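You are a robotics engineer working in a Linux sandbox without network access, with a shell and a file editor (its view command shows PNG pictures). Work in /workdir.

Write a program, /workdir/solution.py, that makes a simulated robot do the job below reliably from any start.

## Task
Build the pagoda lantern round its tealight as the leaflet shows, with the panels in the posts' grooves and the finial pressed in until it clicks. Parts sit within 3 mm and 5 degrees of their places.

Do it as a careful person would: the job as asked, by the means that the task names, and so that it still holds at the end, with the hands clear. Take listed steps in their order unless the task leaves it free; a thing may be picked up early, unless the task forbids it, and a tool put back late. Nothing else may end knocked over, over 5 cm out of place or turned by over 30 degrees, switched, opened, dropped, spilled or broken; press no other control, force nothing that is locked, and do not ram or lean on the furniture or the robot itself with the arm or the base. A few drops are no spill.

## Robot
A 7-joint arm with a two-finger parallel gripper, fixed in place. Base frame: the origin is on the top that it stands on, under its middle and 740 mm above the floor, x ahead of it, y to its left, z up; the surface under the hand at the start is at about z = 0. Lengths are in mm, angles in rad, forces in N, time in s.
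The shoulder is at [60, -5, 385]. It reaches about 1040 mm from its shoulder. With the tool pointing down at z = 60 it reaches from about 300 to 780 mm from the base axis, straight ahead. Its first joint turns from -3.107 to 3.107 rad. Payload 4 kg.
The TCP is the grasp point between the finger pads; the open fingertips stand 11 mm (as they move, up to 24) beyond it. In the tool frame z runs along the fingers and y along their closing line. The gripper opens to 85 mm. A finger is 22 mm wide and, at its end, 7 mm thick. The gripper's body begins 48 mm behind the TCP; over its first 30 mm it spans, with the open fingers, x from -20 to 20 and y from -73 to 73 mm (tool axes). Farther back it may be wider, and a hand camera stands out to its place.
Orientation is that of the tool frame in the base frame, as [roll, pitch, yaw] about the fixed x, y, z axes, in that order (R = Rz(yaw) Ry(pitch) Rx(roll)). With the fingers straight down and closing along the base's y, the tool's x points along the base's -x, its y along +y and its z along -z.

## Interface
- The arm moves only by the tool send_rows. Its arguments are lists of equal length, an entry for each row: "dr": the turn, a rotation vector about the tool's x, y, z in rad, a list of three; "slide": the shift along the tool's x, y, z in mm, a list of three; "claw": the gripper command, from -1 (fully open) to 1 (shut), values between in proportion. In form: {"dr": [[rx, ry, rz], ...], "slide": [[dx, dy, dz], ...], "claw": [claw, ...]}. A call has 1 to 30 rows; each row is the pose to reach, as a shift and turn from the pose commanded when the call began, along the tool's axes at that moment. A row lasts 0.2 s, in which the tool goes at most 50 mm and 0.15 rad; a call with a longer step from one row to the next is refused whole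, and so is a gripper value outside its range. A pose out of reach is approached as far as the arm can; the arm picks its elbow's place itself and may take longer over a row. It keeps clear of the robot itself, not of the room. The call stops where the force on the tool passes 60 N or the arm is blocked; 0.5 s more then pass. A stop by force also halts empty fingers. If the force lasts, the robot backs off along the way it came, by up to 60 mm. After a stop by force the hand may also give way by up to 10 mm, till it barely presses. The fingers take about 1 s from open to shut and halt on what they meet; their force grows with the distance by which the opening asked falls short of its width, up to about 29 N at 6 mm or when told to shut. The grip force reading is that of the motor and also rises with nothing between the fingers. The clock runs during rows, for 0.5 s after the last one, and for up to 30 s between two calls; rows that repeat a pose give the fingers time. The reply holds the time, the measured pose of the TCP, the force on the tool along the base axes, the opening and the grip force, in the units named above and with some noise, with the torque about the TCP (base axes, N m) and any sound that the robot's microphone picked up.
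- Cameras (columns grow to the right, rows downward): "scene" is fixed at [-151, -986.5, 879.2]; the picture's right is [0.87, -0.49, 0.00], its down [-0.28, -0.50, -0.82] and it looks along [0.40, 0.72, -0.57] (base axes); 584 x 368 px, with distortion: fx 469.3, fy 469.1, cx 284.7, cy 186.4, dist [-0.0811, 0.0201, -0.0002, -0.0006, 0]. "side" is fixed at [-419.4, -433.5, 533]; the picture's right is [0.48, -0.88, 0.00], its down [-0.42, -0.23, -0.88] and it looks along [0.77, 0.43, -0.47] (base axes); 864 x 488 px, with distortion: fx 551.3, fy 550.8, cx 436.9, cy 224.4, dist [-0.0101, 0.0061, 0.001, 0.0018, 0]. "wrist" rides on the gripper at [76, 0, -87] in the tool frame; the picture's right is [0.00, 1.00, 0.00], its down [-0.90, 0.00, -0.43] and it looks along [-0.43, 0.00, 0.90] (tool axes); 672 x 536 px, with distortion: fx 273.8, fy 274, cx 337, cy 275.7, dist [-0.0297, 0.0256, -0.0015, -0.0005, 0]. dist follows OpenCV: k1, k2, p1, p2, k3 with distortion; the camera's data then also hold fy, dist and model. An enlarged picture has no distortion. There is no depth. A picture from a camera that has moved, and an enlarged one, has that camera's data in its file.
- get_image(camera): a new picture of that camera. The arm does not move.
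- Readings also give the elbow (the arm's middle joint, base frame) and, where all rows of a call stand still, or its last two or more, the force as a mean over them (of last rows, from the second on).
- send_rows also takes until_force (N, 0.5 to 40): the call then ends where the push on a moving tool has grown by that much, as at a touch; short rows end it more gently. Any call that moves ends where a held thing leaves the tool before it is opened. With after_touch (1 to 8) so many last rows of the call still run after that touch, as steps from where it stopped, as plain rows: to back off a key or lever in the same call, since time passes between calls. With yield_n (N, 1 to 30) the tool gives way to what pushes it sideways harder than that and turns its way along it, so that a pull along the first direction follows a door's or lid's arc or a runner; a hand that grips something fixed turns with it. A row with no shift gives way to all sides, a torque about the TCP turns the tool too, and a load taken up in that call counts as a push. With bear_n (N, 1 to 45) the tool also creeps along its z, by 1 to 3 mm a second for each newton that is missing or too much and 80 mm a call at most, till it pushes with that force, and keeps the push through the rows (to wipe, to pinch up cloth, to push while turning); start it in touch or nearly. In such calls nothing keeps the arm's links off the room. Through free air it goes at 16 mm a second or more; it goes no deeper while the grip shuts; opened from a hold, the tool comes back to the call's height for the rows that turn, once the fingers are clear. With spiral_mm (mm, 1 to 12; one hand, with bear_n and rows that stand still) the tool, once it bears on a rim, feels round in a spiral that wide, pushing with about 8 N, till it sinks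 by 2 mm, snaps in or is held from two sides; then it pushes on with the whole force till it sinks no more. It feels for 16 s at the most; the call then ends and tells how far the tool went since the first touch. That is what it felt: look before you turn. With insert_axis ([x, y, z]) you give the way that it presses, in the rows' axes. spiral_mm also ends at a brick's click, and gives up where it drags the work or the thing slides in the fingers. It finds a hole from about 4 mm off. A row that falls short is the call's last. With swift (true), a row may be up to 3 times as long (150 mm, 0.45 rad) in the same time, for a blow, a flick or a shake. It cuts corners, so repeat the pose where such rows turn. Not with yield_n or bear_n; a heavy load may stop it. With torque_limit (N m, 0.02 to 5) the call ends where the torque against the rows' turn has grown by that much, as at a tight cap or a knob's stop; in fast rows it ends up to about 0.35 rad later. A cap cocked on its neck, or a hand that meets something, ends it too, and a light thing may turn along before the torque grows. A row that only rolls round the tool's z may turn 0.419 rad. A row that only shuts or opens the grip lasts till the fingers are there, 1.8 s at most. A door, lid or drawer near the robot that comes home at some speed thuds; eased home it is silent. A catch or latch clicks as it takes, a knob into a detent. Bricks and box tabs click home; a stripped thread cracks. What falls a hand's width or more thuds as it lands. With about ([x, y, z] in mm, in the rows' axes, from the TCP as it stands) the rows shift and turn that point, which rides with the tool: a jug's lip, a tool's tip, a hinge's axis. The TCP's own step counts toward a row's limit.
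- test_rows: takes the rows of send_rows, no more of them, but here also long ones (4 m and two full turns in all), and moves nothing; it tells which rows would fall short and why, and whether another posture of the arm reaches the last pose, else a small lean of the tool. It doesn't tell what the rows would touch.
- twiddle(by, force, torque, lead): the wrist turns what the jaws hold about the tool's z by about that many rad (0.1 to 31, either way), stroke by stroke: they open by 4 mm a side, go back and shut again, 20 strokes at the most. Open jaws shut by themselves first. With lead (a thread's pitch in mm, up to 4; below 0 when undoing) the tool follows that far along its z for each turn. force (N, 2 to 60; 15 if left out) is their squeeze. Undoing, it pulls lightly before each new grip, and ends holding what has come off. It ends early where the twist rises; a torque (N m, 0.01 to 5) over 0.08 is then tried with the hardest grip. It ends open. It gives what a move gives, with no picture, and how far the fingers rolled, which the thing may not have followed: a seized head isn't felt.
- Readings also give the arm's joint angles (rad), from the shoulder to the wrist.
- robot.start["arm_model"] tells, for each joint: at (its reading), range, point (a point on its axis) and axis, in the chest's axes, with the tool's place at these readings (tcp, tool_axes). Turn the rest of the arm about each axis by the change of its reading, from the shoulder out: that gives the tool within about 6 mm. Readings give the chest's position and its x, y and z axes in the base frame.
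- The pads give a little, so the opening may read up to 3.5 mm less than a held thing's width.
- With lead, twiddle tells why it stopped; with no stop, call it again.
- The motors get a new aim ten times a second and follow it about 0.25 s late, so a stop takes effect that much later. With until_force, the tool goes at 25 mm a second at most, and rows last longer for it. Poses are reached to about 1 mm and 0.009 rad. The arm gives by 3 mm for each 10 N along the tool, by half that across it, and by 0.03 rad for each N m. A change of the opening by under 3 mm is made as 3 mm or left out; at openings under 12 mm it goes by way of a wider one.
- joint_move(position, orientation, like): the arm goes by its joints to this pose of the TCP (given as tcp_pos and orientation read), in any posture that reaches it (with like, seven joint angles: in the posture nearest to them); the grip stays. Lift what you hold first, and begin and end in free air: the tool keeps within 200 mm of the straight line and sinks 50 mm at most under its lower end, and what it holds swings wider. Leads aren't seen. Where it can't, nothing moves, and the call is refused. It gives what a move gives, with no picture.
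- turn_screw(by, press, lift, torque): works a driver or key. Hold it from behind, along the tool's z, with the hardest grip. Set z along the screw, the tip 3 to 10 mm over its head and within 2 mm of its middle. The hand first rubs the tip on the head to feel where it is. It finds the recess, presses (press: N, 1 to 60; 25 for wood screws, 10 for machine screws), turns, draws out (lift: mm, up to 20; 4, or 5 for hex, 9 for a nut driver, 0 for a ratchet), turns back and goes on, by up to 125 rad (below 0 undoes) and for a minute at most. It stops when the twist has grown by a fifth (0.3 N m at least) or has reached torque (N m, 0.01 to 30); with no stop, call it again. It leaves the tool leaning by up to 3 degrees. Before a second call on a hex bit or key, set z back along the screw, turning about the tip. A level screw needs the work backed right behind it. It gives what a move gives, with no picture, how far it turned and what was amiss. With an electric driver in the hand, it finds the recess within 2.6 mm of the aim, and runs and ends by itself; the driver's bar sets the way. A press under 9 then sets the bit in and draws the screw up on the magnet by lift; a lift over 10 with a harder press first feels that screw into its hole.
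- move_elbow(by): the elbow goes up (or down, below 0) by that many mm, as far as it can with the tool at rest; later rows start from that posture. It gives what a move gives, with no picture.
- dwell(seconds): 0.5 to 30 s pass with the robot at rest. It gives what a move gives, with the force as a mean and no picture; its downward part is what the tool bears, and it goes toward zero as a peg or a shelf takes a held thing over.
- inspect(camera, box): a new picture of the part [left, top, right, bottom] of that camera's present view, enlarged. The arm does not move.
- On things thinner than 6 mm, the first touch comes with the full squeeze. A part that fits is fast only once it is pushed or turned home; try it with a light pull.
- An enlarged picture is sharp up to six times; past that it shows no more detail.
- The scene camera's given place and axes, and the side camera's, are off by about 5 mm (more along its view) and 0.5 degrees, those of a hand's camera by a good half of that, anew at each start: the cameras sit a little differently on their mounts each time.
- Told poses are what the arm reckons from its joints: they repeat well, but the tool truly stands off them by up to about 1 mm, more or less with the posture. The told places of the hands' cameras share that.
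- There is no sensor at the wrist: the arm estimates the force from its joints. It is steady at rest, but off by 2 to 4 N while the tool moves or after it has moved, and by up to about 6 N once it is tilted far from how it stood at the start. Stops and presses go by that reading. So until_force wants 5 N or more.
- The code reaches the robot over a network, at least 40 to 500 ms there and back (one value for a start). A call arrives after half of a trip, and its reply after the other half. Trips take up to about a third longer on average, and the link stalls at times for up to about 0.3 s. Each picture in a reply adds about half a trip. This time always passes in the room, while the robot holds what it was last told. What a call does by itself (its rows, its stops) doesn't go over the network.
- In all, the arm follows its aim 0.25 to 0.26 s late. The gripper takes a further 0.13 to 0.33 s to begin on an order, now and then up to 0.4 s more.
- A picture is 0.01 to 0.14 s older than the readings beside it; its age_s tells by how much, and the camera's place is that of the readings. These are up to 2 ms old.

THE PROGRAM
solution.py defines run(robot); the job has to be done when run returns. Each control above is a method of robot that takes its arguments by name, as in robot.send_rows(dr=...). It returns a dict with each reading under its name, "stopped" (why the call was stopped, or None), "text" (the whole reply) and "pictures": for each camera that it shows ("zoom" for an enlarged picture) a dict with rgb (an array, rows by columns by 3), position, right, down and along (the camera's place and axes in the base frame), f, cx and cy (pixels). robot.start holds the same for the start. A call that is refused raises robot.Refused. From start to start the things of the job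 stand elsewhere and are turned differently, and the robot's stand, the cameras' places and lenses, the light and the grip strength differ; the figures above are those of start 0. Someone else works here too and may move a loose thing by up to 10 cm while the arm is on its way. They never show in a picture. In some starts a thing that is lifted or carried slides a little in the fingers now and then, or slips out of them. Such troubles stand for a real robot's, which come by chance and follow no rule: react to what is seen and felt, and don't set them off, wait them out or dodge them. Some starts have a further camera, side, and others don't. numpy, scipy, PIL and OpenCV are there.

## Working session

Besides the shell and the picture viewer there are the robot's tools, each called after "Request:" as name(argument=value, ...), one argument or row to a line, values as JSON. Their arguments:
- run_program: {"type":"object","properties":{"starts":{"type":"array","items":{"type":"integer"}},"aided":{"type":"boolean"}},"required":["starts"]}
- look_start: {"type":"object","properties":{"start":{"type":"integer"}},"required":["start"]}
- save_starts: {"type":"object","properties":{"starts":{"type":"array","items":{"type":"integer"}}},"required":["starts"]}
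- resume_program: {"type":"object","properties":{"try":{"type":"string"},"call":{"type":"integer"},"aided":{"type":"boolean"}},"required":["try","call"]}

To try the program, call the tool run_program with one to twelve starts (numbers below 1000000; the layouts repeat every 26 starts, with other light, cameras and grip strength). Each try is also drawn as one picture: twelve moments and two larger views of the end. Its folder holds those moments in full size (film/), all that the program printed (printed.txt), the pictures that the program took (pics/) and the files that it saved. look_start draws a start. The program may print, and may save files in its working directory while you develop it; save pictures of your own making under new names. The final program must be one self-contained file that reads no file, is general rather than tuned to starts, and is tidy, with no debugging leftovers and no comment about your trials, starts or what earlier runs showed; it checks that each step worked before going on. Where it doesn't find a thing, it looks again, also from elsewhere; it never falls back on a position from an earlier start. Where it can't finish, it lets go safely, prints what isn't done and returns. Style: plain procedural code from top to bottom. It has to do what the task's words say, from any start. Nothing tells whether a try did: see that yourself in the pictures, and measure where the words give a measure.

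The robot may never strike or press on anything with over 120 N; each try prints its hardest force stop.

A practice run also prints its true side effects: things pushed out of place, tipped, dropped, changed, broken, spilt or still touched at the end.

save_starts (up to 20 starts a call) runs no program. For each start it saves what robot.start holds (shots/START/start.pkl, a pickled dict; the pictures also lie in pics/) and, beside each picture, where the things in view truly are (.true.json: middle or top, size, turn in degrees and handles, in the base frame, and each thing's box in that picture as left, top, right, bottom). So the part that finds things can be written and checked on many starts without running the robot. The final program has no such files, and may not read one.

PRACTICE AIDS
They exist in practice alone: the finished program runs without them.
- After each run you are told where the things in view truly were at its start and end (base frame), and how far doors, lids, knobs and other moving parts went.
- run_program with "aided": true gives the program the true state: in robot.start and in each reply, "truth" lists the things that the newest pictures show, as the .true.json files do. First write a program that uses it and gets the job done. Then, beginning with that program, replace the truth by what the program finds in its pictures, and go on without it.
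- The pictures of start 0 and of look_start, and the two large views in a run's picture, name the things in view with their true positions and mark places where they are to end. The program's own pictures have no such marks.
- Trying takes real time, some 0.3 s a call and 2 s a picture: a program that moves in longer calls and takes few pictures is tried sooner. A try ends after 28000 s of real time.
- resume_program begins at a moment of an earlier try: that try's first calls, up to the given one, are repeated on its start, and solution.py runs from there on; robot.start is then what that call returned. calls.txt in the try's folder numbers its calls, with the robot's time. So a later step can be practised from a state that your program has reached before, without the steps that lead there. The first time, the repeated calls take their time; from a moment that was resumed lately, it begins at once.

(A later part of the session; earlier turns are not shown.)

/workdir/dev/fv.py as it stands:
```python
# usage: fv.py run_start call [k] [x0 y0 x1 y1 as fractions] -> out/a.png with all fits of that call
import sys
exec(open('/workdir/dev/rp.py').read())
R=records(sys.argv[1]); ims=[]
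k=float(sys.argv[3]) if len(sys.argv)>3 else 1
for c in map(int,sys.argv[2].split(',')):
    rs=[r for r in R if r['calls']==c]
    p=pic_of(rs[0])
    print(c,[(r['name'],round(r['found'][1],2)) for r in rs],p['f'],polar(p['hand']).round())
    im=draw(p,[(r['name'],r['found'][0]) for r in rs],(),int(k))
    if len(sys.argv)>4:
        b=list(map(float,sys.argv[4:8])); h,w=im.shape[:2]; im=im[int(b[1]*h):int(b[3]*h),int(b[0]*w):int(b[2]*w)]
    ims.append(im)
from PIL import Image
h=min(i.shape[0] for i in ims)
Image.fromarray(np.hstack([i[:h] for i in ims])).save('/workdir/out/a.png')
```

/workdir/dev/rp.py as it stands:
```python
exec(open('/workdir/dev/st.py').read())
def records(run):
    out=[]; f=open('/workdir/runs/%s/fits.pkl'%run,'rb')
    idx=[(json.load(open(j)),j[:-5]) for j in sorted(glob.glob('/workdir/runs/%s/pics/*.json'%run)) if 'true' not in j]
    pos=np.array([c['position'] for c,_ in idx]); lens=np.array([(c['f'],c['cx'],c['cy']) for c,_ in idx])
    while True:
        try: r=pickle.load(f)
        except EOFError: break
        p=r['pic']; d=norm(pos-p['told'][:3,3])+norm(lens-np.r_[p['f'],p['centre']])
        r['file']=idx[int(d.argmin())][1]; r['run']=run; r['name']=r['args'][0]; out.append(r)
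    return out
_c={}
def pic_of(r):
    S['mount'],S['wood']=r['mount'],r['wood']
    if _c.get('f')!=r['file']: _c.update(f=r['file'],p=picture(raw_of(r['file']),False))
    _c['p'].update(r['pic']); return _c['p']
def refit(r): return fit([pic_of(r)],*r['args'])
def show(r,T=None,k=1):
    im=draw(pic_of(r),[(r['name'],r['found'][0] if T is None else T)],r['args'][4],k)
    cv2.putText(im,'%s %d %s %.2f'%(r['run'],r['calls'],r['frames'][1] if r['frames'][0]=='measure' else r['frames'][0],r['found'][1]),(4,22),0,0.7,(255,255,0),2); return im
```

```bash
cd /workdir; grep -n "tealight\|base plinth\|lowered\|lined\|REPLY" runs/050_start123/log.txt | cut -c1-170 | head -48; cat dev/st.py
```

```text
29:[82 184 24] examine tealight [ 432.5 -375.     0. ] -> [ 433.27 -373.94    0.46    0.04   -0.06   -0.  ] 0.94
33:[90 200 30] plan tealight cost 15.19 pick [-45. 528.  31.   0.  -0.  90.] place [ 39. 288.  76.  -0.  -0. 127.]
34:[95 212 30] take tealight [ 433.38 -373.48   -0.36   -0.01   -0.07    0.  ] moved [ 0.11  0.46 -0.82] 0.9 true None
36:[101 222 30] REPLY send_rows stopped in row 9: the held thing left the tool; the commanded pose is now the measured one {'heard': 'thud'}
37:[101 225 30] LOST tealight [ 474.1  -267.4   181.1   179.68    0.1    62.42] true None
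38:[115 256 32] examine tealight [ 550. -270.    0.] -> [ 550.46 -270.76    0.13    0.      0.      0.  ] 0.12
39:[119 263 33] examine tealight [ 315.  -447.5    0. ] -> [ 325.91 -447.24   -0.08    0.01    0.      0.  ] 0.12
40:[120 263 34] examine tealight [ 337.5 -450.     0. ] -> [ 349.34 -446.05   -0.02    0.01    0.      0.  ] 0.1
41:[123 267 35] examine tealight [ 410.  -452.5    0. ] -> [ 401.11 -463.59   -0.      0.     -0.     -0.  ] 0.06
42:[123 267 37] fallen tealight [ 546.55 -273.53   11.73    2.29  -40.57 -148.99] 0.6
43:[123 267 38] fallen tealight [ 555.93 -267.05   25.05 -178.35  -40.24 -147.99] 0.8
44:[123 267 39] fallen tealight [ 555.91 -267.08   25.09  148.57   26.18  -19.79] 0.8
45:[123 267 40] fallen tealight [ 546.54 -273.53   11.74  -33.63   24.27  -23.79] 0.6
46:[123 267 42] fallen tealight [ 556.45 -266.54   24.84 -134.42   -4.25  130.02] 0.73
47:[123 267 43] fallen tealight [ 546.53 -273.54   11.78   40.51   -4.7   130.01] 0.6
48:[123 267 43] FOUND tealight [ 555.93 -267.05   25.05 -178.35  -40.24 -147.99] 139.73 0.8 [ 551.4  -270.17   17.31] true None
49:[123 267 44] plan tealight cost 13.97 pick [-27. 564.  30.  -0.  -0.   5.] place [ 39. 288.  75.   0.  -0. 127.]
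50:[123 267 44] plan tealight cost 14.07 pick [-27. 564.  30.  -0.   0. -10.] place [ 39. 288.  75.   0.  -0. 127.]
51:[123 267 45] plan tealight cost 13.92 pick [-27. 564.  30.  -0.   0.  -3.] place [ 39. 288.  75.   0.  -0. 127.]
52:[123 267 46] plan tealight cost 13.97 pick [-27. 564.  30.  -0.  -0.   5.] place [ 39. 288.  75.   0.  -0. 127.]
53:[123 267 46] plan tealight cost 14.07 pick [-27. 564.  30.  -0.   0. -10.] place [ 39. 288.  75.   0.  -0. 127.]
54:[123 267 47] plan tealight cost 13.92 pick [-27. 564.  30.  -0.   0.  -3.] place [ 39. 288.  75.   0.  -0. 127.]
55:[123 267 48] plan tealight cost 13.97 pick [-27. 564.  30.  -0.  -0.   5.] place [ 39. 288.  75.   0.  -0. 127.]
56:[123 267 49] plan tealight cost 13.62 pick [-27. 564.  31.  -0.  -0.  12.] place [ 39. 288.  76.   0.  -0. 127.]
57:[123 267 49] plan tealight cost 13.92 pick [-27. 564.  30.  -0.   0.  -3.] place [ 39. 288.  75.   0.  -0. 127.]
58:[123 267 50] plan tealight cost 13.97 pick [-27. 564.  30.  -0.  -0.   5.] place [ 39. 288.  75.   0.  -0. 127.]
59:[123 267 51] plan tealight cost 14.07 pick [-27. 564.  30.  -0.   0. -10.] place [ 39. 288.  75.   0.  -0. 127.]
60:[123 267 51] plan tealight cost 13.92 pick [-27. 564.  30.  -0.   0.  -3.] place [ 39. 288.  75.   0.  -0. 127.]
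61:[123 267 52] plan tealight cost 42.53 pick [-25. 554.  30. -31. -15. -65.] place [ 37. 287.  75.  56.  -6. -96.]
62:[123 267 52] plan tealight cost 50.17 pick [-26. 545.  30. -19. -28. -34.] place [ 37. 287.  75.  56.  -6. -96.]
63:[123 267 52] plan tealight cost 41.69 pick [-27. 542.  30.  -2. -34.  -3.] place [ 37. 287.  75.  56.  -6. -96.]
64:[123 267 52] plan tealight cost 50.49 pick [-29. 544.  30.  16. -30.  29.] place [ 37. 287.  75.  56.  -6. -96.]
65:[123 267 52] plan tealight cost 42.15 pick [-29. 552.  30.  29. -17.  59.] place [ 37. 287.  75.  56.  -6. -96.]
66:[123 267 52] plan tealight cost 32.79 pick [-30. 563.  30.  34.  -0.  90.] place [ 37. 287.  75.  56.  -6. -96.]
67:[123 267 52] plan tealight cost 32.92 pick [-29. 574.  30.  30.  17. 119.] place [ 37. 287.  75.  56.  -6. -96.]
68:[123 267 52] plan tealight cost 17.65 pick [ -30.  553.   26.   42.  -19. -115.] place [-28. 567.  67.  -3.  -2. -62.]
69:[127 294 53] take tealight [ 556.17 -266.64   24.82  179.93  -41.95 -146.7 ] moved [-0.48  0.2  -0.1 ] 0.72 true None
71:[134 309 53] held tealight [ 0.86  0.26 -1.09] [0.01 1.34 0.26] 0.62 [0.62 0.6  0.49 0.21 0.7 ]
73:[137 318 53] plan tealight cost 32.92 pick [-29. 574.  30.  30.  17. 119.] place [ 37. 287.  75.  56.  -6. -96.]
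74:[143 333 54] take tealight [ 560.26 -254.77   18.57  162.23  -89.92  -72.91] moved [-0.43 -0.26  2.77] 0.71 true None
76:[152 355 55] held tealight [-2.33 -0.14 -1.53] [ 0.01 -1.42  0.  ] 0.68 [0.56 0.56 0.22 0.14 0.68]
77:[152 355 55] base plinth [282.84 182.84  -0.66  -0.11  -0.09  76.09] [-0.47 -0.29  0.34] 0.88
78:[154 360 55]   lined up [0.17 0.72] [0.11 0.08 0.19]
79:[155 363 55]   lowered [0.66 0.75 4.3 ] [0.07 0.08 0.05] True [-1.1, 2.3, -1.2]
80:[155 363 55] MISSED tealight 4.3 
81:[158 367 56] held tealight [ 0.37  0.04 -0.89] [-0.11 -4.38 -0.  ] 0.81 [0.45 0.45 0.11 0.13 0.62 0.81 0.82]
82:[158 367 56] base plinth [283.43 182.68  -0.76  -0.08  -0.04  76.18] [-0.01 -0.61 -0.11] 0.8
83:[160 372 56]   lined up [0.05 0.45] [-0.14 -0.26 -0.1 ]
exec(open('/workdir/dev/off.py').read())
def log(*a): print(*a)
def state(run, tag):
    restore(glob.glob('/workdir/runs/%s/state_%s_*.pkl.gz' % (run, tag))[0])
def zoom(run, n, gap=85.):
    f = glob.glob('/workdir/runs/%s/pics/%03d_*.png' % (run, n))[0][:-4]
    return load(f, gap)
```

```bash
cd /workdir; for d in runs/04[5678]_* runs/050_*; do echo "$(basename $d) $(grep -h 'placed upper' $d/log.txt | tail -1 | sed 's/.*storey//; s/true.*//') | $(grep -h 'placed small' $d/log.txt | tail -1 | sed 's/.*roof//; s/true.*//') | $(grep -h MISSED $d/log.txt | sed 's/.*MISSED //; s/ [-0-9].*//' | sort | uniq -c | tr -s ' \n' ' ')"; done | head -60
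```

```text
045_start78  [-0.01 -0.79  1.1  -0.21 -0.01 -0.15] 0.82  |  [-0.16  0.33  0.34  0.01  0.34 -0.03] 0.83  | 
045_start79  [-0.26  0.43  0.78 -0.03  0.02 -0.1 ] 0.85  |  [-0.17  0.2   0.13  0.01 -0.05 -0.06] 0.83  | 
045_start80  [-0.19 -0.02  0.77 -0.27 -0.02 -0.14] 0.76  |  [0.57 0.22 0.03 0.22 0.01 0.02] 0.88  |  1 panel 2 post 
045_start81  [-0.04  0.13  0.85  0.03 -0.   -0.05] 0.81  |  [ 0.19 -0.25 -0.01  0.05  0.02  0.15] 0.86  | 
045_start82  [-0.15  0.25  1.16 -0.02  0.08  0.19] 0.88  |  [-0.23 -0.2  -0.16 -0.01  0.05 -0.12] 0.88  | 
045_start83  [ 0.1   0.81  0.76  0.26 -0.    0.04] 0.85  |  [ 0.74 -0.42  0.16  0.01  0.19 -0.22] 0.87  |  1 large roof 1 panel 
045_start84  [ 0.03 -0.26  1.07  0.01  0.04 -0.08] 0.97  |  [ 0.3  -0.27 -0.08  0.06  0.04 -0.08] 0.87  | 
045_start85  [-0.57 -0.01  1.06  0.06  0.07  0.19] 0.74  |  [-0.42 -0.36 -0.01  0.55 -0.04  0.43] 0.89  | 
045_start86  [ 0.39 -0.39  1.21  0.04 -0.    0.06] 0.81  |  [ 0.41  0.36 -0.13  0.37 -0.03 -0.17] 0.88  | 
045_start87  [ 0.4  -0.19  1.03  0.03  0.02 -0.28] 0.83  |  [-0.42  0.42 -0.04  0.05 -0.53 -0.2 ] 0.93  | 
045_start88  [-0.83 -0.19  0.85  0.09 -0.11  0.  ] 0.8  |  [-0.13 -0.04  0.09 -0.02  0.03 -0.23] 0.8  | 
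045_start89  |  | 
046_start89  [ 0.12 -0.06  1.16  0.01  0.03 -0.24] 0.96  |  [ 0.53  0.07 -0.1   0.05  0.07  0.23] 0.89  |  2 panel 1 post 
046_start90  [-0.31  0.34  0.96  0.02  0.02  0.14] 0.89  |  [ 0.36 -0.27 -0.    0.03 -0.01  0.22] 0.9  | 
046_start91  [ 0.05 -0.31  1.28  0.02  0.03 -0.14] 0.8  |  [-0.9  -0.64 -0.07  0.01  0.33 -0.03] 0.82  |  3 panel 1 post 
046_start92  [ 0.25 -0.22  0.87 -0.11  0.09 -0.04] 0.78  |  [ 0.31  0.54 -0.1  -0.02 -0.35  0.24] 0.85  |  1 panel 
046_start93  [-0.23 -0.25  1.03  0.02  0.05 -0.03] 0.95  |  [-0.16  0.35  0.16 -0.03  0.08  0.12] 0.88  |  2 finial 3 panel 1 upper storey 
046_start94  [-0.29 -0.57  1.1   0.01  0.02 -0.13] 0.93  |  [-0.11 -0.53 -0.37 -0.04 -0.04  0.15] 0.85  |  1 panel 1 post 
046_start95  [-0.38 -0.37  0.77 -0.01  0.01 -0.06] 0.78  |  [ 0.85 -0.11 -0.01 -0.03 -0.07 -0.02] 0.86  |  2 post 
047_start100  [-0.44 -0.14  0.46 -0.28  0.01 -0.12] 0.86  |  [-0.14 -0.02  0.    0.22 -0.01  0.19] 0.87  | 
047_start101  [ 0.66 -0.08  0.76 -0.03 -0.26  0.03] 0.88  |  [ 0.13  0.76 -0.09 -0.22  0.01  0.07] 0.87  | 
047_start102  [ 0.48 -0.21  0.97  0.01  0.04 -0.12] 0.87  |  [-0.02  0.39 -0.02  0.02 -0.01  0.2 ] 0.85  | 
047_start103  [ 0.6   0.15  1.   -0.01 -0.02  0.09] 0.87  |  [ 0.17  0.65 -0.04  0.58 -0.    0.02] 0.91  |  1 panel 1 post 1 upper storey 
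047_start96  [ 0.39 -0.04  0.74  0.05 -0.27  0.26] 0.8  |  [-0.1  -0.55 -0.14  0.23  0.02 -0.17] 0.85  | 
047_start97  [ 0.61 -0.18  0.81 -0.01  0.   -0.2 ] 0.89  |  [ 0.81  0.3   0.38 -0.02  0.01  0.1 ] 0.88  | 
047_start98  [ 0.42 -0.03  1.1  -0.02 -0.17 -0.14] 0.89  |  [ 0.61 -0.4   0.07  0.04 -0.83 -0.03] 0.88  |  1 panel 1 upper storey 
047_start99  [ 0.64 -0.26  0.68 -0.   -0.2   0.17] 0.89  |  [-0.31  0.59 -0.28  0.16 -0.02 -0.1 ] 0.83  |  2 panel 1 upper storey 
048_start104  [-0.19 -0.24  1.17 -0.2  -0.02  0.07] 0.84  |  [ 0.63 -0.28  0.21 -0.05  0.59  0.11] 0.89  |  1 panel 1 post 
048_start105  [-0.23 -0.23  0.99 -0.03  0.14 -0.  ] 0.83  |  [ 0.07 -0.13  0.37 -0.03 -0.66  0.01] 0.84  |  1 panel 1 post 
048_start106  [-0.13 -0.49  0.81 -0.27 -0.02 -0.27] 0.83  |  [ 0.   -0.04  0.27  0.24  0.01  0.05] 0.84  |  1 panel 
048_start107  [-0.12 -0.59  0.89 -0.18 -0.02  0.1 ] 0.87  |  [-0.44 -0.04 -0.    0.01 -0.55 -0.01] 0.89  | 
048_start108  [ 0.04 -0.08  1.08  0.05  0.13  0.11] 0.86  |  [-0.54  0.27  0.07  0.01 -0.41  0.17] 0.91  |  2 panel 
048_start109  [ 0.05  0.92  0.91  0.24 -0.02  0.03] 0.75  |  [ 0.3  -0.1  -0.07  0.    0.21  0.06] 0.88  |  1 panel 
048_start110  [ 0.46 -0.18  0.73 -0.03  0.07  0.17] 0.97  |  [-0.19  0.85 -0.15 -0.54  0.01 -0.03] 0.89  |  13 finial 
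048_start111  [-0.74 -0.59  0.87  0.05  0.04  0.03] 0.75  |  [ 0.34  0.31  0.42  0.01  0.59 -0.2 ] 0.91  |  1 post 1 tealight 
048_start112  [ 0.01 -0.09  0.8   0.03  0.01 -0.28] 0.8  |  [-0.6  -0.08 -0.45 -0.05 -0.02 -0.11] 0.84  |  2 post 
048_start113  [-0.34 -0.51  1.15  0.05  0.01 -0.03] 0.86  |  [-0.61  0.19  0.03 -0.01  0.02 -0.08] 0.88  |  1 post 
048_start114  [-0.31 -1.25  0.52 -0.24 -0.07 -0.08] 0.82  |  [ 0.04 -0.07 -0.07  0.33  0.01  0.09] 0.83  |  1 panel 2 post 
048_start115  [-0.22  0.28  1.06  0.    0.13  0.35] 0.84  |  [ 0.14 -0.17 -0.34  0.06 -0.01 -0.15] 0.87  |  1 panel 1 post 
050_start116  [-0.2  -0.33  0.71 -0.02 -0.02  0.18] 0.96  |  [-0.25 -0.04  0.28 -0.02 -0.02 -0.07] 0.83  |  1 panel 
050_start117  [ 0.09 -0.59  0.71  0.   -0.02 -0.15] 0.78  |  [-0.1  -0.55  0.14  0.02  0.34  0.05] 0.84  | 
050_start118  [-0.1  -0.73  0.75 -0.2   0.02 -0.06] 0.85  |  [ 0.43 -0.17 -0.01 -0.04 -0.57  0.05] 0.89  | 
050_start119  |  | 
050_start120  [ 0.03 -0.06  0.88  0.04  0.01  0.13] 0.96  |  [-0.74 -0.69  0.17 -0.05  0.08 -0.11] 0.9  | 
050_start121  [ 0.41 -0.48  1.25  0.02  0.01 -0.14] 0.79  |  [-0.13 -0.65 -0.02  0.58 -0.02  0.11] 0.89  |  1 panel 1 post 
050_start122  [ 0.42 -0.3   0.65  0.01 -0.26 -0.12] 0.76  |  [-0.39  1.22 -1.49 -0.9   0.03 -0.78] 0.58  |  34 small roof 
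050_start123  [-0.11  0.02  0.84 -0.01  0.03  0.12] 0.85  |  [ 0.01 -0.01  0.07 -0.05  0.12  0.2 ] 0.86  |  1 post 4 tealight 
050_start124  [ 0.36  0.5   0.77  0.03 -0.19  0.1 ] 0.84  |  [ 1.32 -0.23  0.07  0.04 -0.27  0.15] 0.84  | 
050_start125  [ 0.76 -0.31  1.05 -0.   -0.17  0.06] 0.92  |  [ 0.28  0.18  0.07  0.16  0.02 -0.3 ] 0.83  |  2 post 
050_start126  [-0.16 -0.35  0.93 -0.21  0.03 -0.  ] 0.79  |  [ 0.31  0.25 -0.17  0.11 -0.05 -0.05] 0.89  | 
050_start127  [ 0.37  0.47  1.1  -0.01 -0.29 -0.02] 0.85  |  [-0.44  0.1  -0.04 -0.22 -0.01  0.07] 0.86  |  1 panel 
```

```bash
cd /workdir; sed -n '83,110p' runs/050_start123/log.txt | cut -c1-150; echo; sed -n '/placed small roof/,$p' runs/048_start110/log.txt | grep -v "lined up" | cut -c1-150 | head -90
```

```text
[160 372 56]   lined up [0.05 0.45] [-0.14 -0.26 -0.1 ]
[161 375 56]   lowered [-0.27  0.24  6.56] [-0.14 -0.12 -0.05] True [-0.2, 2.5, -0.1]
[161 375 56] MISSED tealight 6.56 
[164 379 58] held tealight [ 0.25 -0.01  0.62] [ 0.07 -0.99 -0.  ] 0.79 [0.77 0.78 0.17 0.25 0.49 0.79 0.79]
[164 379 58] base plinth [283.21 182.97  -0.47  -0.07  -0.07  76.23] [0.23 0.27 0.29] 0.8
[166 384 58]   lined up [-0.25  0.01] [ 0.    0.1  -0.21]
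[167 387 58]   lowered [0.56 0.29 5.35] [-0.1   0.06 -0.18] True [-0.5, 1.5, -0.9]
[167 387 58] MISSED tealight 5.35 
[170 391 59] held tealight [ 0.7  -0.02 -0.44] [-0.08 -3.01 -0.  ] 0.7 [0.67 0.68 0.3  0.15 0.7  0.7  0.7 ]
[170 391 59] base plinth [283.34 183.01  -0.72  -0.08  -0.06  76.24] [ 0.06 -0.11 -0.25] 0.8
[172 396 59]   lined up [-0.19 -0.25] [-0.01  0.17  0.15]
[173 398 59]   lowered [-0.96 -0.05  6.74] [0.02 0.19 0.23] True [-0.7, 2.0, 0.8]
[173 398 59] MISSED tealight 6.74 
[176 403 60] held tealight [1.46 0.   0.44] [ 0.02 -0.31 -0.  ] 0.73 [0.74 0.76 0.28 0.23 0.74 0.73 0.73]
[176 403 60] base plinth [283.02 182.85  -0.69  -0.16  -0.02  76.15] [-0.23  0.27  0.04] 0.89
[178 408 60]   lined up [0.39 0.17] [-0.32 -0.1  -0.2 ]
[179 412 60]   lowered [ 0.09 -0.14  0.46] [-0.18  0.15 -0.13] True [-1.4, 2.4, 0.3]
[182 416 61] placed tealight [-1.57 -0.31  0.18 -0.02  0.04 -0.  ] 0.76 true None
[182 416 61] plan post cost 6.3 pick [ 65. 553. 124.  -4.   7.  23.] place [ 38. 352. 156.  -6.   7.  38.]
[182 416 62] plan post cost 6.08 pick [ 67. 602. 124.  -3.   7.  21.] place [ 38. 352. 156.  -5.   7.  38.]
[182 416 62] plan post cost 6.09 pick [ 59. 458. 124.  -4.   7.  30.] place [ 38. 351. 156.  -5.   6.  38.]
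[182 416 62] plan post cost 6.11 pick [ 62. 505. 124.  -4.   7.  30.] place [ 38. 351. 156.  -5.   6.  38.]
[186 428 63] take post [295.73 551.89   6.43  -0.17  -0.79  89.86] moved [-1.86  0.84 -1.26] 0.92 true None
[190 436 63] gap 16.0 37.9 [ 0.37 -0.18 -0.21]
[194 445 63] held post [ 0.48 -0.01 -0.39] [-0.38 -0.3  -0.11] 0.94 [0.94 0.74 0.76 0.64 0.93]
[194 445 64] base plinth [282.8  183.48  -0.93  -0.17  -0.    76.29] [ 0.56  0.36 -0.25] 0.98
[196 450 64]   lined up [0.43 0.15] [-0.12  0.03 -0.04]
[197 455 64]   lowered [-0.78  0.05 -1.23] [ 0.04  0.27 -0.07] False [-2.3, -0.5, 2.0]

[405 858 62] placed small roof [-0.19  0.85 -0.15 -0.54  0.01 -0.03] 0.89 true None
[417 875 64] examine holder [ 195.  -337.5    0. ] -> [ 194.47 -338.63   -1.26    0.     -0.01   44.94] 0.96
[417 875 64] plan finial cost 45.67 pick [ -52.  432.   29.  -13.   10. -128.] place [  16.  304.  290.   88.  -15. -100.]
[417 875 64] plan finial cost 42.19 pick [-51. 429.  28. -22.   3. -99.] place [  16.  304.  292.   82.  -14. -100.]
[417 875 64] plan finial cost 45.64 pick [-51. 424.  27. -43. -17. 111.] place [  23.  313.  296.  -56.   17. -107.]
[417 875 64] plan finial cost 50.77 pick [-52. 421.  28. -17. -22. -38.] place [  16.  304.  292.   76.  -13. -100.]
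[417 875 64] plan finial cost 50.79 pick [-52. 419.  28.  -3. -22.  -8.] place [  16.  304.  292.   82.  -14. -100.]
[417 875 64] plan finial cost 50.73 pick [-53. 420.  28.   9. -20.  23.] place [  16.  304.  292.   82.  -14. -100.]
[417 875 65] plan finial cost 50.13 pick [-54. 422.  28.  27. -20.  54.] place [  16.  305.  293.   70.  -12. -100.]
[417 875 65] plan finial cost 42.5 pick [-54. 427.  28.  22.  -2.  84.] place [  16.  304.  292.   82.  -14. -100.]
[417 875 65] plan finial cost 42.76 pick [-54. 432.  28.  20.   9. 114.] place [  16.  304.  292.   82.  -14. -100.]
[417 875 65] plan finial cost 45.89 pick [-54. 438.  27.  27.  37. -36.] place [  23.  313.  296.  -56.   17. -107.]
[417 875 65] plan finial cost 50.44 pick [-53. 438.  28.   4.  34.  -7.] place [  23.  313.  293.  -68.   21. -107.]
[417 875 65] plan finial cost 50.59 pick [-52. 437.  28. -13.  32.  22.] place [  23.  313.  293.  -68.   21. -107.]
[417 875 65] plan finial cost 30.37 pick [-61. 384.  29. -22.  -1.  91.] place [-53. 436.  59.   3.  22.  -7.]
[422 883 65] REPLY send_rows None {'out of reach, approached as far as the arm can': 'row 5 (row 5: joint 6, 7 at its end (1 is at the shoulder); shor
[424 887 65] NO ROUTE to pick [-64. 368. 192.  -0.  -0.  75.]
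[424 887 66] plan finial cost 45.67 pick [ -52.  432.   29.  -13.   10. -128.] place [  16.  304.  290.   88.  -15. -100.]
[424 887 66] plan finial cost 42.19 pick [-51. 429.  28. -22.   3. -99.] place [  16.  304.  292.   82.  -14. -100.]
[424 887 66] plan finial cost 45.64 pick [-51. 424.  27. -43. -17. 111.] place [  23.  313.  296.  -56.   17. -107.]
[424 887 66] plan finial cost 50.77 pick [-52. 421.  28. -17. -22. -38.] place [  16.  304.  292.   76.  -13. -100.]
[424 887 66] plan finial cost 50.79 pick [-52. 419.  28.  -3. -22.  -8.] place [  16.  304.  292.   82.  -14. -100.]
[424 887 66] plan finial cost 50.73 pick [-53. 420.  28.   9. -20.  23.] place [  16.  304.  292.   82.  -14. -100.]
[424 887 66] plan finial cost 50.13 pick [-54. 422.  28.  27. -20.  54.] place [  16.  305.  293.   70.  -12. -100.]
[424 887 66] plan finial cost 42.5 pick [-54. 427.  28.  22.  -2.  84.] place [  16.  304.  292.   82.  -14. -100.]
[424 887 66] plan finial cost 42.76 pick [-54. 432.  28.  20.   9. 114.] place [  16.  304.  292.   82.  -14. -100.]
[424 887 66] plan finial cost 45.89 pick [-54. 438.  27.  27.  37. -36.] place [  23.  313.  296.  -56.   17. -107.]
[424 887 66] plan finial cost 50.44 pick [-53. 438.  28.   4.  34.  -7.] place [  23.  313.  293.  -68.   21. -107.]
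[424 887 67] plan finial cost 50.59 pick [-52. 437.  28. -13.  32.  22.] place [  23.  313.  293.  -68.   21. -107.]
[424 887 67] plan finial cost 33.77 pick [-61. 386.  28. -15.   6.  69.] place [-53. 433.  58.   2.  16.  -7.]
[432 899 67] take finial [ 228.63 -355.72   16.85 -179.97   74.78 -127.93] moved [-0.48 -0.05 -0.02] 0.79 true None
[436 907 67] gap 21.5 28.6 [ 0.16 -0.29 -0.32]
[441 918 68] held finial [-0.14 -0.1  -9.03] [-0.03  0.12  0.17] 0.39 [0.3  0.3  0.39 0.29 0.28]
[442 922 68] set down 1.52
[444 927 68] plan finial cost 50.44 pick [-53. 438.  28.   4.  34.  -7.] place [  23.  313.  293.  -68.   21. -107.]
[450 936 68] take finial [ 312.08 -324.68   16.98 -179.85   74.87  117.41] moved [-1.53  0.8   3.09] 0.53 true None
[454 944 68] gap 22.0 29.1 [-0.11 -0.34  0.1 ]
[461 960 69] held finial [ 0.06 -0.03 -0.04] [ 0.06 10.18 -0.  ] 0.55 [0.44 0.44 0.29 0.34 0.55]
[461 960 69] base small roof [349.24 104.34 205.58  -0.44  -0.08 -83.52] [-1.17 -0.7  -0.14] 0.75
[464 968 69]   lowered [-0.17  0.13  8.51] [ 0.1  -0.04  0.  ] True [-1.7, -1.2, 2.2]
[464 968 69] MISSED finial 8.51 
[467 972 70] held finial [-0.26 -0.37 -0.04] [ 0.14  0.21 -0.  ] 0.57 [0.47 0.54 0.34 0.34 0.55 0.57 0.5 ]
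[467 972 70] base small roof [349.28 103.82 205.68  -0.3   -0.2  -83.6 ] [ 0.52 -0.02  0.1 ] 0.72
[470 979 70]   lowered [ 0.25 -0.24  9.85] [-0.18 -0.13  0.17] True [-1.0, -2.3, 2.0]
[470 979 70] MISSED finial 9.85 
[473 983 71] held finial [-0.75 -0.   -0.11] [0.02 1.92 0.  ] 0.53 [0.54 0.53 0.41 0.45 0.37 0.53 0.54]
[473 983 71] base small roof [349.51 103.85 205.68  -0.14  -0.38 -83.76] [-0.01  0.22  0.  ] 0.73
[476 991 71]   lowered [-0.35  0.36  9.81] [ 0.07 -0.34 -0.02] True [-0.7, -3.0, 4.6]
[476 991 71] MISSED finial 9.81 
[479 995 72] held finial [-0.6   0.05  0.03] [-0.04  1.4   0.  ] 0.49 [0.55 0.5  0.42 0.38 0.59 0.49 0.54]
[479 995 72] base small roof [349.56 104.17 205.51   0.04  -0.49 -83.91] [-0.32  0.09 -0.17] 0.72
[482 1002 72]   lowered [-1.17  0.35 10.28] [-0.31  0.03  0.15] True [0.1, -2.6, 1.2]
[482 1002 72] MISSED finial 10.28 
[485 1006 73] held finial [-0.26 -0.05 -0.13] [ 0.03  1.01 -0.  ] 0.65 [0.65 0.62 0.59 0.36 0.62 0.65 0.62]
[485 1006 73] base small roof [349.76 103.93 205.51   0.09  -0.54 -83.95] [ 0.26  0.17 -0.  ] 0.7
[488 1014 73]   lowered [1.94 0.25 9.64] [-0.29 -0.26  0.17] True [-1.0, -0.9, 1.9]
[488 1014 73] MISSED finial 9.64 
[491 1017 74] held finial [-0.04 -0.02  0.  ] [-0.03  0.39  0.  ] 0.63 [0.62 0.65 0.3  0.37 0.48 0.63 0.44]
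[491 1017 74] base small roof [349.67 103.62 205.76   0.12  -0.55 -83.91] [ 0.31 -0.13  0.24] 0.74
[494 1025 74]   lowered [ 0.08 -0.82  9.92] [-0.22 -0.12  0.15] True [-1.0, -2.8, 2.6]
[494 1025 74] MISSED finial 9.92 
[497 1029 75] held finial [-0.08  0.   -0.07] [0.02 0.31 0.  ] 0.7 [0.69 0.74 0.51 0.42 0.64 0.7  0.7 ]
[497 1029 75] base small roof [349.6  103.62 205.67   0.14  -0.57 -83.94] [-0.01 -0.07 -0.08] 0.71
[500 1036 75]   lowered [-0.31  1.21  9.81] [ 0.16 -0.07  0.12] True [-0.1, -2.6, 2.3]
[500 1036 75] MISSED finial 9.81 
[503 1040 76] held finial [-0.24  0.01 -0.07] [-0.02  0.88  0.  ] 0.65 [0.65 0.59 0.56 0.32 0.67 0.65 0.68]
[503 1040 76] base small roof [349.69 103.54 205.42   0.13  -0.57 -83.95] [ 0.09  0.07 -0.25] 0.7
[506 1048 76]   lowered [-1.97  0.26 10.24] [ 0.24  0.25 -0.25] True [0.0, -2.1, 2.2]
[506 1048 76] MISSED finial 10.24 
[509 1052 77] held finial [-0.29  0.05 -0.14] [ 0.01  0.65 -0.  ] 0.61 [0.6  0.67 0.59 0.34 0.47 0.61 0.63]
[509 1052 77] base small roof [349.51 103.72 205.56   0.11  -0.57 -83.96] [-0.2  -0.15  0.14] 0.69
[512 1059 77]   lowered [ 2.03 -0.04  9.6 ] [ 0.24 -0.12  0.15] True [0.2, -1.5, 1.8]
[512 1059 77] MISSED finial 9.6 
[515 1063 78] held finial [-0.31 -0.06 -0.09] [ 0.02  0.82 -0.  ] 0.6 [0.62 0.62 0.56 0.36 0.64 0.6  0.59]
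[515 1063 78] base small roof [349.59 103.67 205.29   0.1   -0.57 -83.94] [ 0.06  0.07 -0.27] 0.68
[518 1070 78]   lowered [-2.87 -0.27 10.19] [-0.    0.21  0.28] True [0.0, -1.5, 2.1]
[518 1070 78] MISSED finial 10.19 
[521 1074 79] held finial [0.8  0.12 0.18] [-0.07 -2.36  0.  ] 0.7 [0.62 0.54 0.45 0.29 0.61 0.7  0.65]
[521 1074 79] base small roof [349.8  103.38 205.39   0.09  -0.61 -83.93] [0.3  0.18 0.1 ] 0.81
[524 1082 79]   lowered [ 2.93 -0.22 10.19] [ 0.04 -0.06  0.13] True [-0.3, -2.0, 2.7]
[524 1082 79] MISSED finial 10.19 
[527 1086 80] held finial [-0.4  -0.1  -0.02] [ 0.1   1.09 -0.  ] 0.62 [0.66 0.59 0.51 0.37 0.47 0.62 0.6 ]
[527 1086 80] base small roof [349.75 103.48 205.3    0.1   -0.61 -83.95] [-0.1  -0.04 -0.08] 0.73
[530 1093 80]   lowered [-0.21 -1.68  9.95] [-0.38 -0.02 -0.42] True [-1.1, -2.1, 2.8]
[530 1093 80] MISSED finial 9.95 
[533 1097 81] held finial [-0.18  0.04  0.  ] [ 0.08  0.58 -0.  ] 0.69 [0.7  0.6  0.51 0.37 0.7  0.69 0.65]
[533 1097 81] base small roof [349.96 103.24 205.32   0.1   -0.61 -83.94] [0.26 0.18 0.02] 0.73
[536 1104 81]   lowered [ 0.11  1.66 10.06] [ 0.16 -0.2   0.18] True [-0.1, -2.9, 0.6]
[536 1104 81] MISSED finial 10.06 
[542 1118 82] held finial [0.67 0.57 0.61] [-0.    5.87 -0.02] 0.71 [0.53 0.55 0.35 0.22 0.71]
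```

```bash
cd /workdir; sed -n '/^\[542 /,$p' runs/048_start110/log.txt | grep -v "lined up\|plan " | cut -c1-150 | head -24; python3 dev/fv.py 048_start110 441,450,461 1
```

```text
[542 1118 82] held finial [0.67 0.57 0.61] [-0.    5.87 -0.02] 0.71 [0.53 0.55 0.35 0.22 0.71]
[543 1121 82] set down 5.56
[547 1132 82] REPLY send_rows None {'out of reach, approached as far as the arm can': 'row 10 (row 10: joint 6, 7 at its end (1 is at the shoulder); s
[554 1147 84] lantern [348.58 102.86 117.09  -0.59   0.31  95.74] 0.69
[560 1159 84] REPLY send_rows None {'out of reach, approached as far as the arm can': 'row 14 (row 14: joint 6, 7 at its end (1 is at the shoulder); s
[563 1166 84] REPLY send_rows None {'out of reach, approached as far as the arm can': 'row 1 (row 1: joint 6, 7 at its end (1 is at the shoulder); sho
[566 1168 84] REPLY send_rows None {'out of reach, approached as far as the arm can': 'row 1 (row 1: joint 6, 7 at its end (1 is at the shoulder); sho
[569 1171 84] REPLY send_rows None {'out of reach, approached as far as the arm can': 'row 1 (row 1: joint 6, 7 at its end (1 is at the shoulder); sho
[572 1174 84] REPLY send_rows None {'out of reach, approached as far as the arm can': 'row 1 (row 1: joint 6, 7 at its end (1 is at the shoulder); sho
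[578 1180 84] REPLY send_rows None {'out of reach, approached as far as the arm can': 'row 2 (row 2: joint 6, 7 at its end (1 is at the shoulder); sho
[596 1220 89] examine finial [429.81 -37.92 -97.5 ] -> [ 439.67    3.75   16.56 -179.86   74.63   70.67] 0.78
[596 1220 89] confirm finial [ 439.67    3.75   16.56 -179.86   74.63   70.67] 0.67
[601 1234 89] take finial [ 439.13    2.89   17.05 -179.85   74.41   70.92] moved [-0.73 -0.22  0.83] 0.81 true None
[605 1243 89] gap 21.2 28.5 [-0.24  0.03 -0.14]
[610 1256 90] held finial [0.32 0.09 0.59] [-0.08  0.35 -0.  ] 0.85 [0.85 0.85 0.58 0.49 0.66]
[610 1256 90] base small roof [349.64 103.45 205.62   0.08  -0.57 -83.93] [ 0.71  1.01 -0.05] 0.83
[613 1265 90]   lowered [-0.17  0.22  2.62] [-0.01 -0.08 -0.17] True [-0.4, -3.2, 2.1]
[614 1267 90]   lowered [-0.04  0.57  2.69] [ 0.28 -0.31 -0.14] True [-1.5, -2.7, 2.9]
[617 1271 90] placed finial [ 0.07  0.47  1.23  0.1  -0.37 -0.  ] 0.92 true None
[620 1281 91] finial [350.18 103.15 242.3   -0.38  -0.05 -83.93] 0.86
[622 1287 91] touch [ 0.2   0.26 -1.38] [-0.2, 0.2, 2.3]
[623 1289 91] press 3.0 [ 0.4  -0.14 -1.58] [-0.7, 0.7, 8.5] False
[624 1289 91] REPLY send_rows None {'heard': 'snap'}
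[624 1291 91] press 5.0 [ 0.4   0.86 -2.88] [-1.3, -0.7, 15.7] True
441 [('finial', 0.3), ('finial', 0.3), ('finial', 0.39), ('finial', 0.29), ('finial', 0.28)] 806.5 [-54. 429.  58.  23.   4. -11.]
450 [('finial', 0.53)] 994.3 [-53. 458.  56.   4.  34.  -7.]
461 [('finial', 0.44), ('finial', 0.44), ('finial', 0.29), ('finial', 0.34), ('finial', 0.55), ('small roof', 0.75)] 633.1 [  23.  314.  294.  -68.   21. -107.]
```

View /workdir/out/a.png

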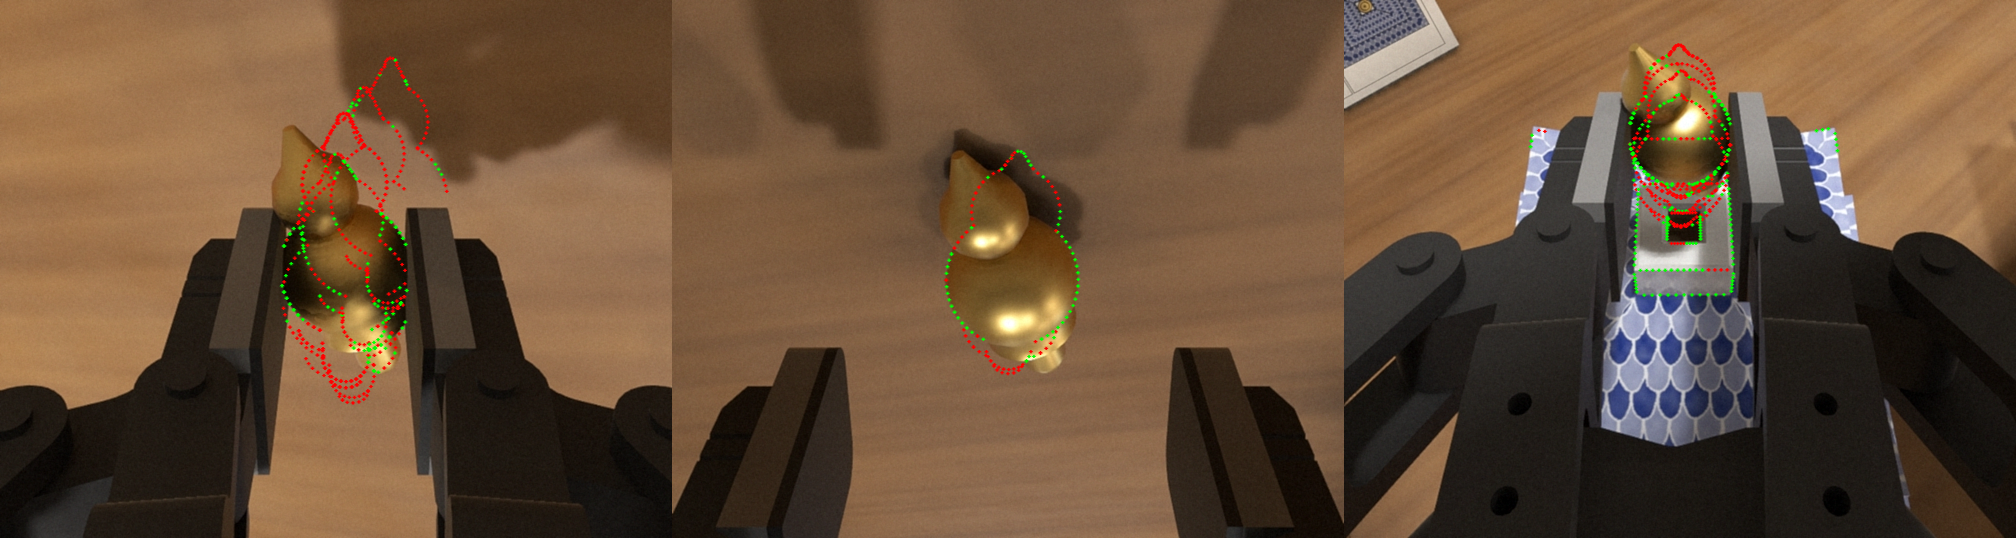

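```bash
cd /workdir; for n in "tealight" "post" "panel" "large roof" "upper storey" "small roof" "finial"; do echo "$n: $(grep -h "\] take $n" runs/04[5678]_*/log.txt runs/050_*/log.txt | sed 's/ true.*//; s/.* //' | sort -n | head -16 | tr '\n' ' ')"; done; echo; grep "\] take " runs/0[345]*/log.txt | sed 's/ true.*//' | awk '$NF<0.45' | cut -c1-120 | head -50; sed -n '/^def search/,/^def fit/p' dev/src/30_vision.py
```

```text
tealight: 0.0 0.07 0.71 0.72 0.76 0.78 0.78 0.8 0.81 0.81 0.81 0.82 0.82 0.82 0.82 0.82 
post: 0.85 0.85 0.86 0.86 0.86 0.86 0.87 0.87 0.87 0.87 0.87 0.88 0.88 0.88 0.88 0.88 
panel: 0.77 0.77 0.78 0.79 0.79 0.8 0.8 0.8 0.82 0.82 0.83 0.83 0.84 0.84 0.84 0.85 
large roof: 0.85 0.85 0.86 0.87 0.88 0.89 0.89 0.89 0.89 0.9 0.9 0.91 0.91 0.92 0.92 0.93 
upper storey: 0.01 0.01 0.72 0.75 0.75 0.76 0.78 0.78 0.79 0.79 0.8 0.8 0.8 0.81 0.81 0.81 
small roof: 0.07 0.2 0.81 0.82 0.82 0.82 0.82 0.82 0.82 0.82 0.83 0.83 0.83 0.84 0.84 0.84 
finial: 0.3 0.44 0.53 0.71 0.75 0.75 0.75 0.75 0.75 0.75 0.76 0.77 0.77 0.77 0.78 0.78 

runs/034_start1/log.txt:[112 230 32] take tealight [311.76 -95.58   0.52  -0.     0.03   0.  ] moved [ 0.66 -0.39 -0.05]
runs/035_start28/log.txt:[316 721 56] take large roof [433.51 -50.42   0.28  -0.16   0.05  50.47] moved [ 1.77  0.66 -0.
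runs/035_start29/log.txt:[324 729 75] take small roof [  33.35 -332.18    1.46    0.12    0.08   50.98] moved [-2.73  2.
runs/035_start29/log.txt:[365 823 81] take finial [ 194.79 -256.04   16.07  179.97   74.99  115.4 ] moved [ 0.15 -1.37 -
runs/035_start37/log.txt:[154 351 34] take tealight [257.74 230.65  -0.24  -0.01  -0.08   0.  ] moved [-0.39  0.41  0.02
runs/035_start46/log.txt:[114 265 32] take tealight [333.52 -54.07   0.23  -0.06  -0.07   0.  ] moved [ 0.05 -0.44 -0.01
runs/036_start58/log.txt:[329 722 59] take finial [ 319.6  -320.22   16.03 -179.8    75.11   86.73] moved [ 0.05 -0.4   
runs/036_start59/log.txt:[330 828 56] take small roof [319.09 140.72 209.56   0.31   0.24  18.6 ] moved [-4.66  0.26  0.
runs/036_start61/log.txt:[281 747 51] take upper storey [ 250.44 -120.32   -0.04   -0.      0.     37.86] moved [-0.82  
runs/042_start0/log.txt:[255 617 74] take panel [343.62 472.9   15.23  35.53 -14.15  34.97] moved [-2.04 -0.38  0.99] 0.
runs/042_start6/log.txt:[284 678 67] take panel [326.3  411.96  41.07  54.7  -43.38 -59.01] moved [ 1.15 -1.82  1.13] 0.
runs/042_start8/log.txt:[297 708 89] take panel [608.37 321.46  27.74  57.81  -0.23 -95.02] moved [-1.12 -1.3   1.14] 0.
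runs/043_start12/log.txt:[117 263 34] take tealight [542.31 -57.82   0.42   0.03  -0.08  -0.  ] moved [-0.39  0.52  0.02
runs/045_start80/log.txt:[324 806 60] take small roof [   3.81 -290.65    1.25    0.05    0.05   78.74] moved [-0.28  0.
runs/045_start81/log.txt:[271 627 57] take upper storey [ 361.86 -139.77    0.59    0.01    0.     54.9 ] moved [-0.34 -
runs/045_start84/log.txt:[327 735 61] take finial [ 316.22 -322.73   16.18 -179.79   75.04   88.93] moved [-0.75 -3.78  
runs/045_start85/log.txt:[299 721 58] take small roof [ 412.7  -443.04    1.82   -0.06    0.02   69.21] moved [1.02 2.18
runs/046_start91/log.txt:[110 268 36] take tealight [ 506.48 -179.52    0.35    0.03   -0.03   -0.  ] moved [ 0.06 -0.1 
runs/048_start114/log.txt:[282 635 63] take upper storey [ 279.77 -325.91    0.8    -0.      0.02   50.48] moved [0.1  0
runs/050_start118/log.txt:[367 803 60] take finial [ 297.11 -249.71   16.45 -179.99   75.06   30.11] moved [-0.31 -0.35 
runs/050_start119/log.txt:[120 272 32] take tealight [137.51 174.79  -0.13  -0.02  -0.01  -0.  ] moved [-0.37 -0.65  0.0
def search(pics, model, frame, local, spread, others):
    """The frame near this one at which the edges and colour borders of the part that stands at
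    local in it agree best with the pictures."""
    rng = np.random.default_rng(0)
    centre, width = np.zeros(6), spread.copy()
    for _ in range(4):
        tries = centre + rng.uniform(-2, 2, (2500, 6)) * width
        tries[0] = centre
        merit, samples = np.zeros(len(tries)), 0
        now = frame @ twist(centre)
        for pic in pics:
            point, uv, normal, coloured = contour(pic, model, now @ local, others)
            some = rng.permutation(len(point))[:160]
            if len(some) < 6:
                continue
            point, uv, normal, coloured = point[some], uv[some], normal[some], coloured[some]
            motion = pixel_motion(pic, now, apply(local, point))
            blur = float(np.clip(np.round(0.3 * np.median(norm(np.einsum('nij,ni->nj', motion, normal) * width))), 1, 6))
            at = (uv + np.tensordot(tries - centre, motion, (1, 2))).astype(np.float32)
            double = np.c_[normal[:, 0] ** 2 - normal[:, 1] ** 2, 2 * normal[:, 0] * normal[:, 1]]
            merit += np.minimum((lookup(edge_energy(pic, blur), at) * double).sum(axis=2), 1).sum(axis=1)
            paint = cv2.GaussianBlur(colour(pic, model['colour']), (0, 0), 0.6 * blur)
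            out = normal[coloured] * (1 + blur)
            merit += 1.5 * np.maximum(lookup(paint, at[:, coloured] - out) - lookup(paint, at[:, coloured] + out), 0).sum(axis=1)
            samples += len(some)
        centre = tries[np.argmax(merit / max(samples, 1) - 0.008 * ((tries / spread) ** 2).sum(axis=1))]
        width = width * 0.42
    return frame @ twist(centre)


def fit(pics, name, T, prior, spread, others=(), coarse=True):
```

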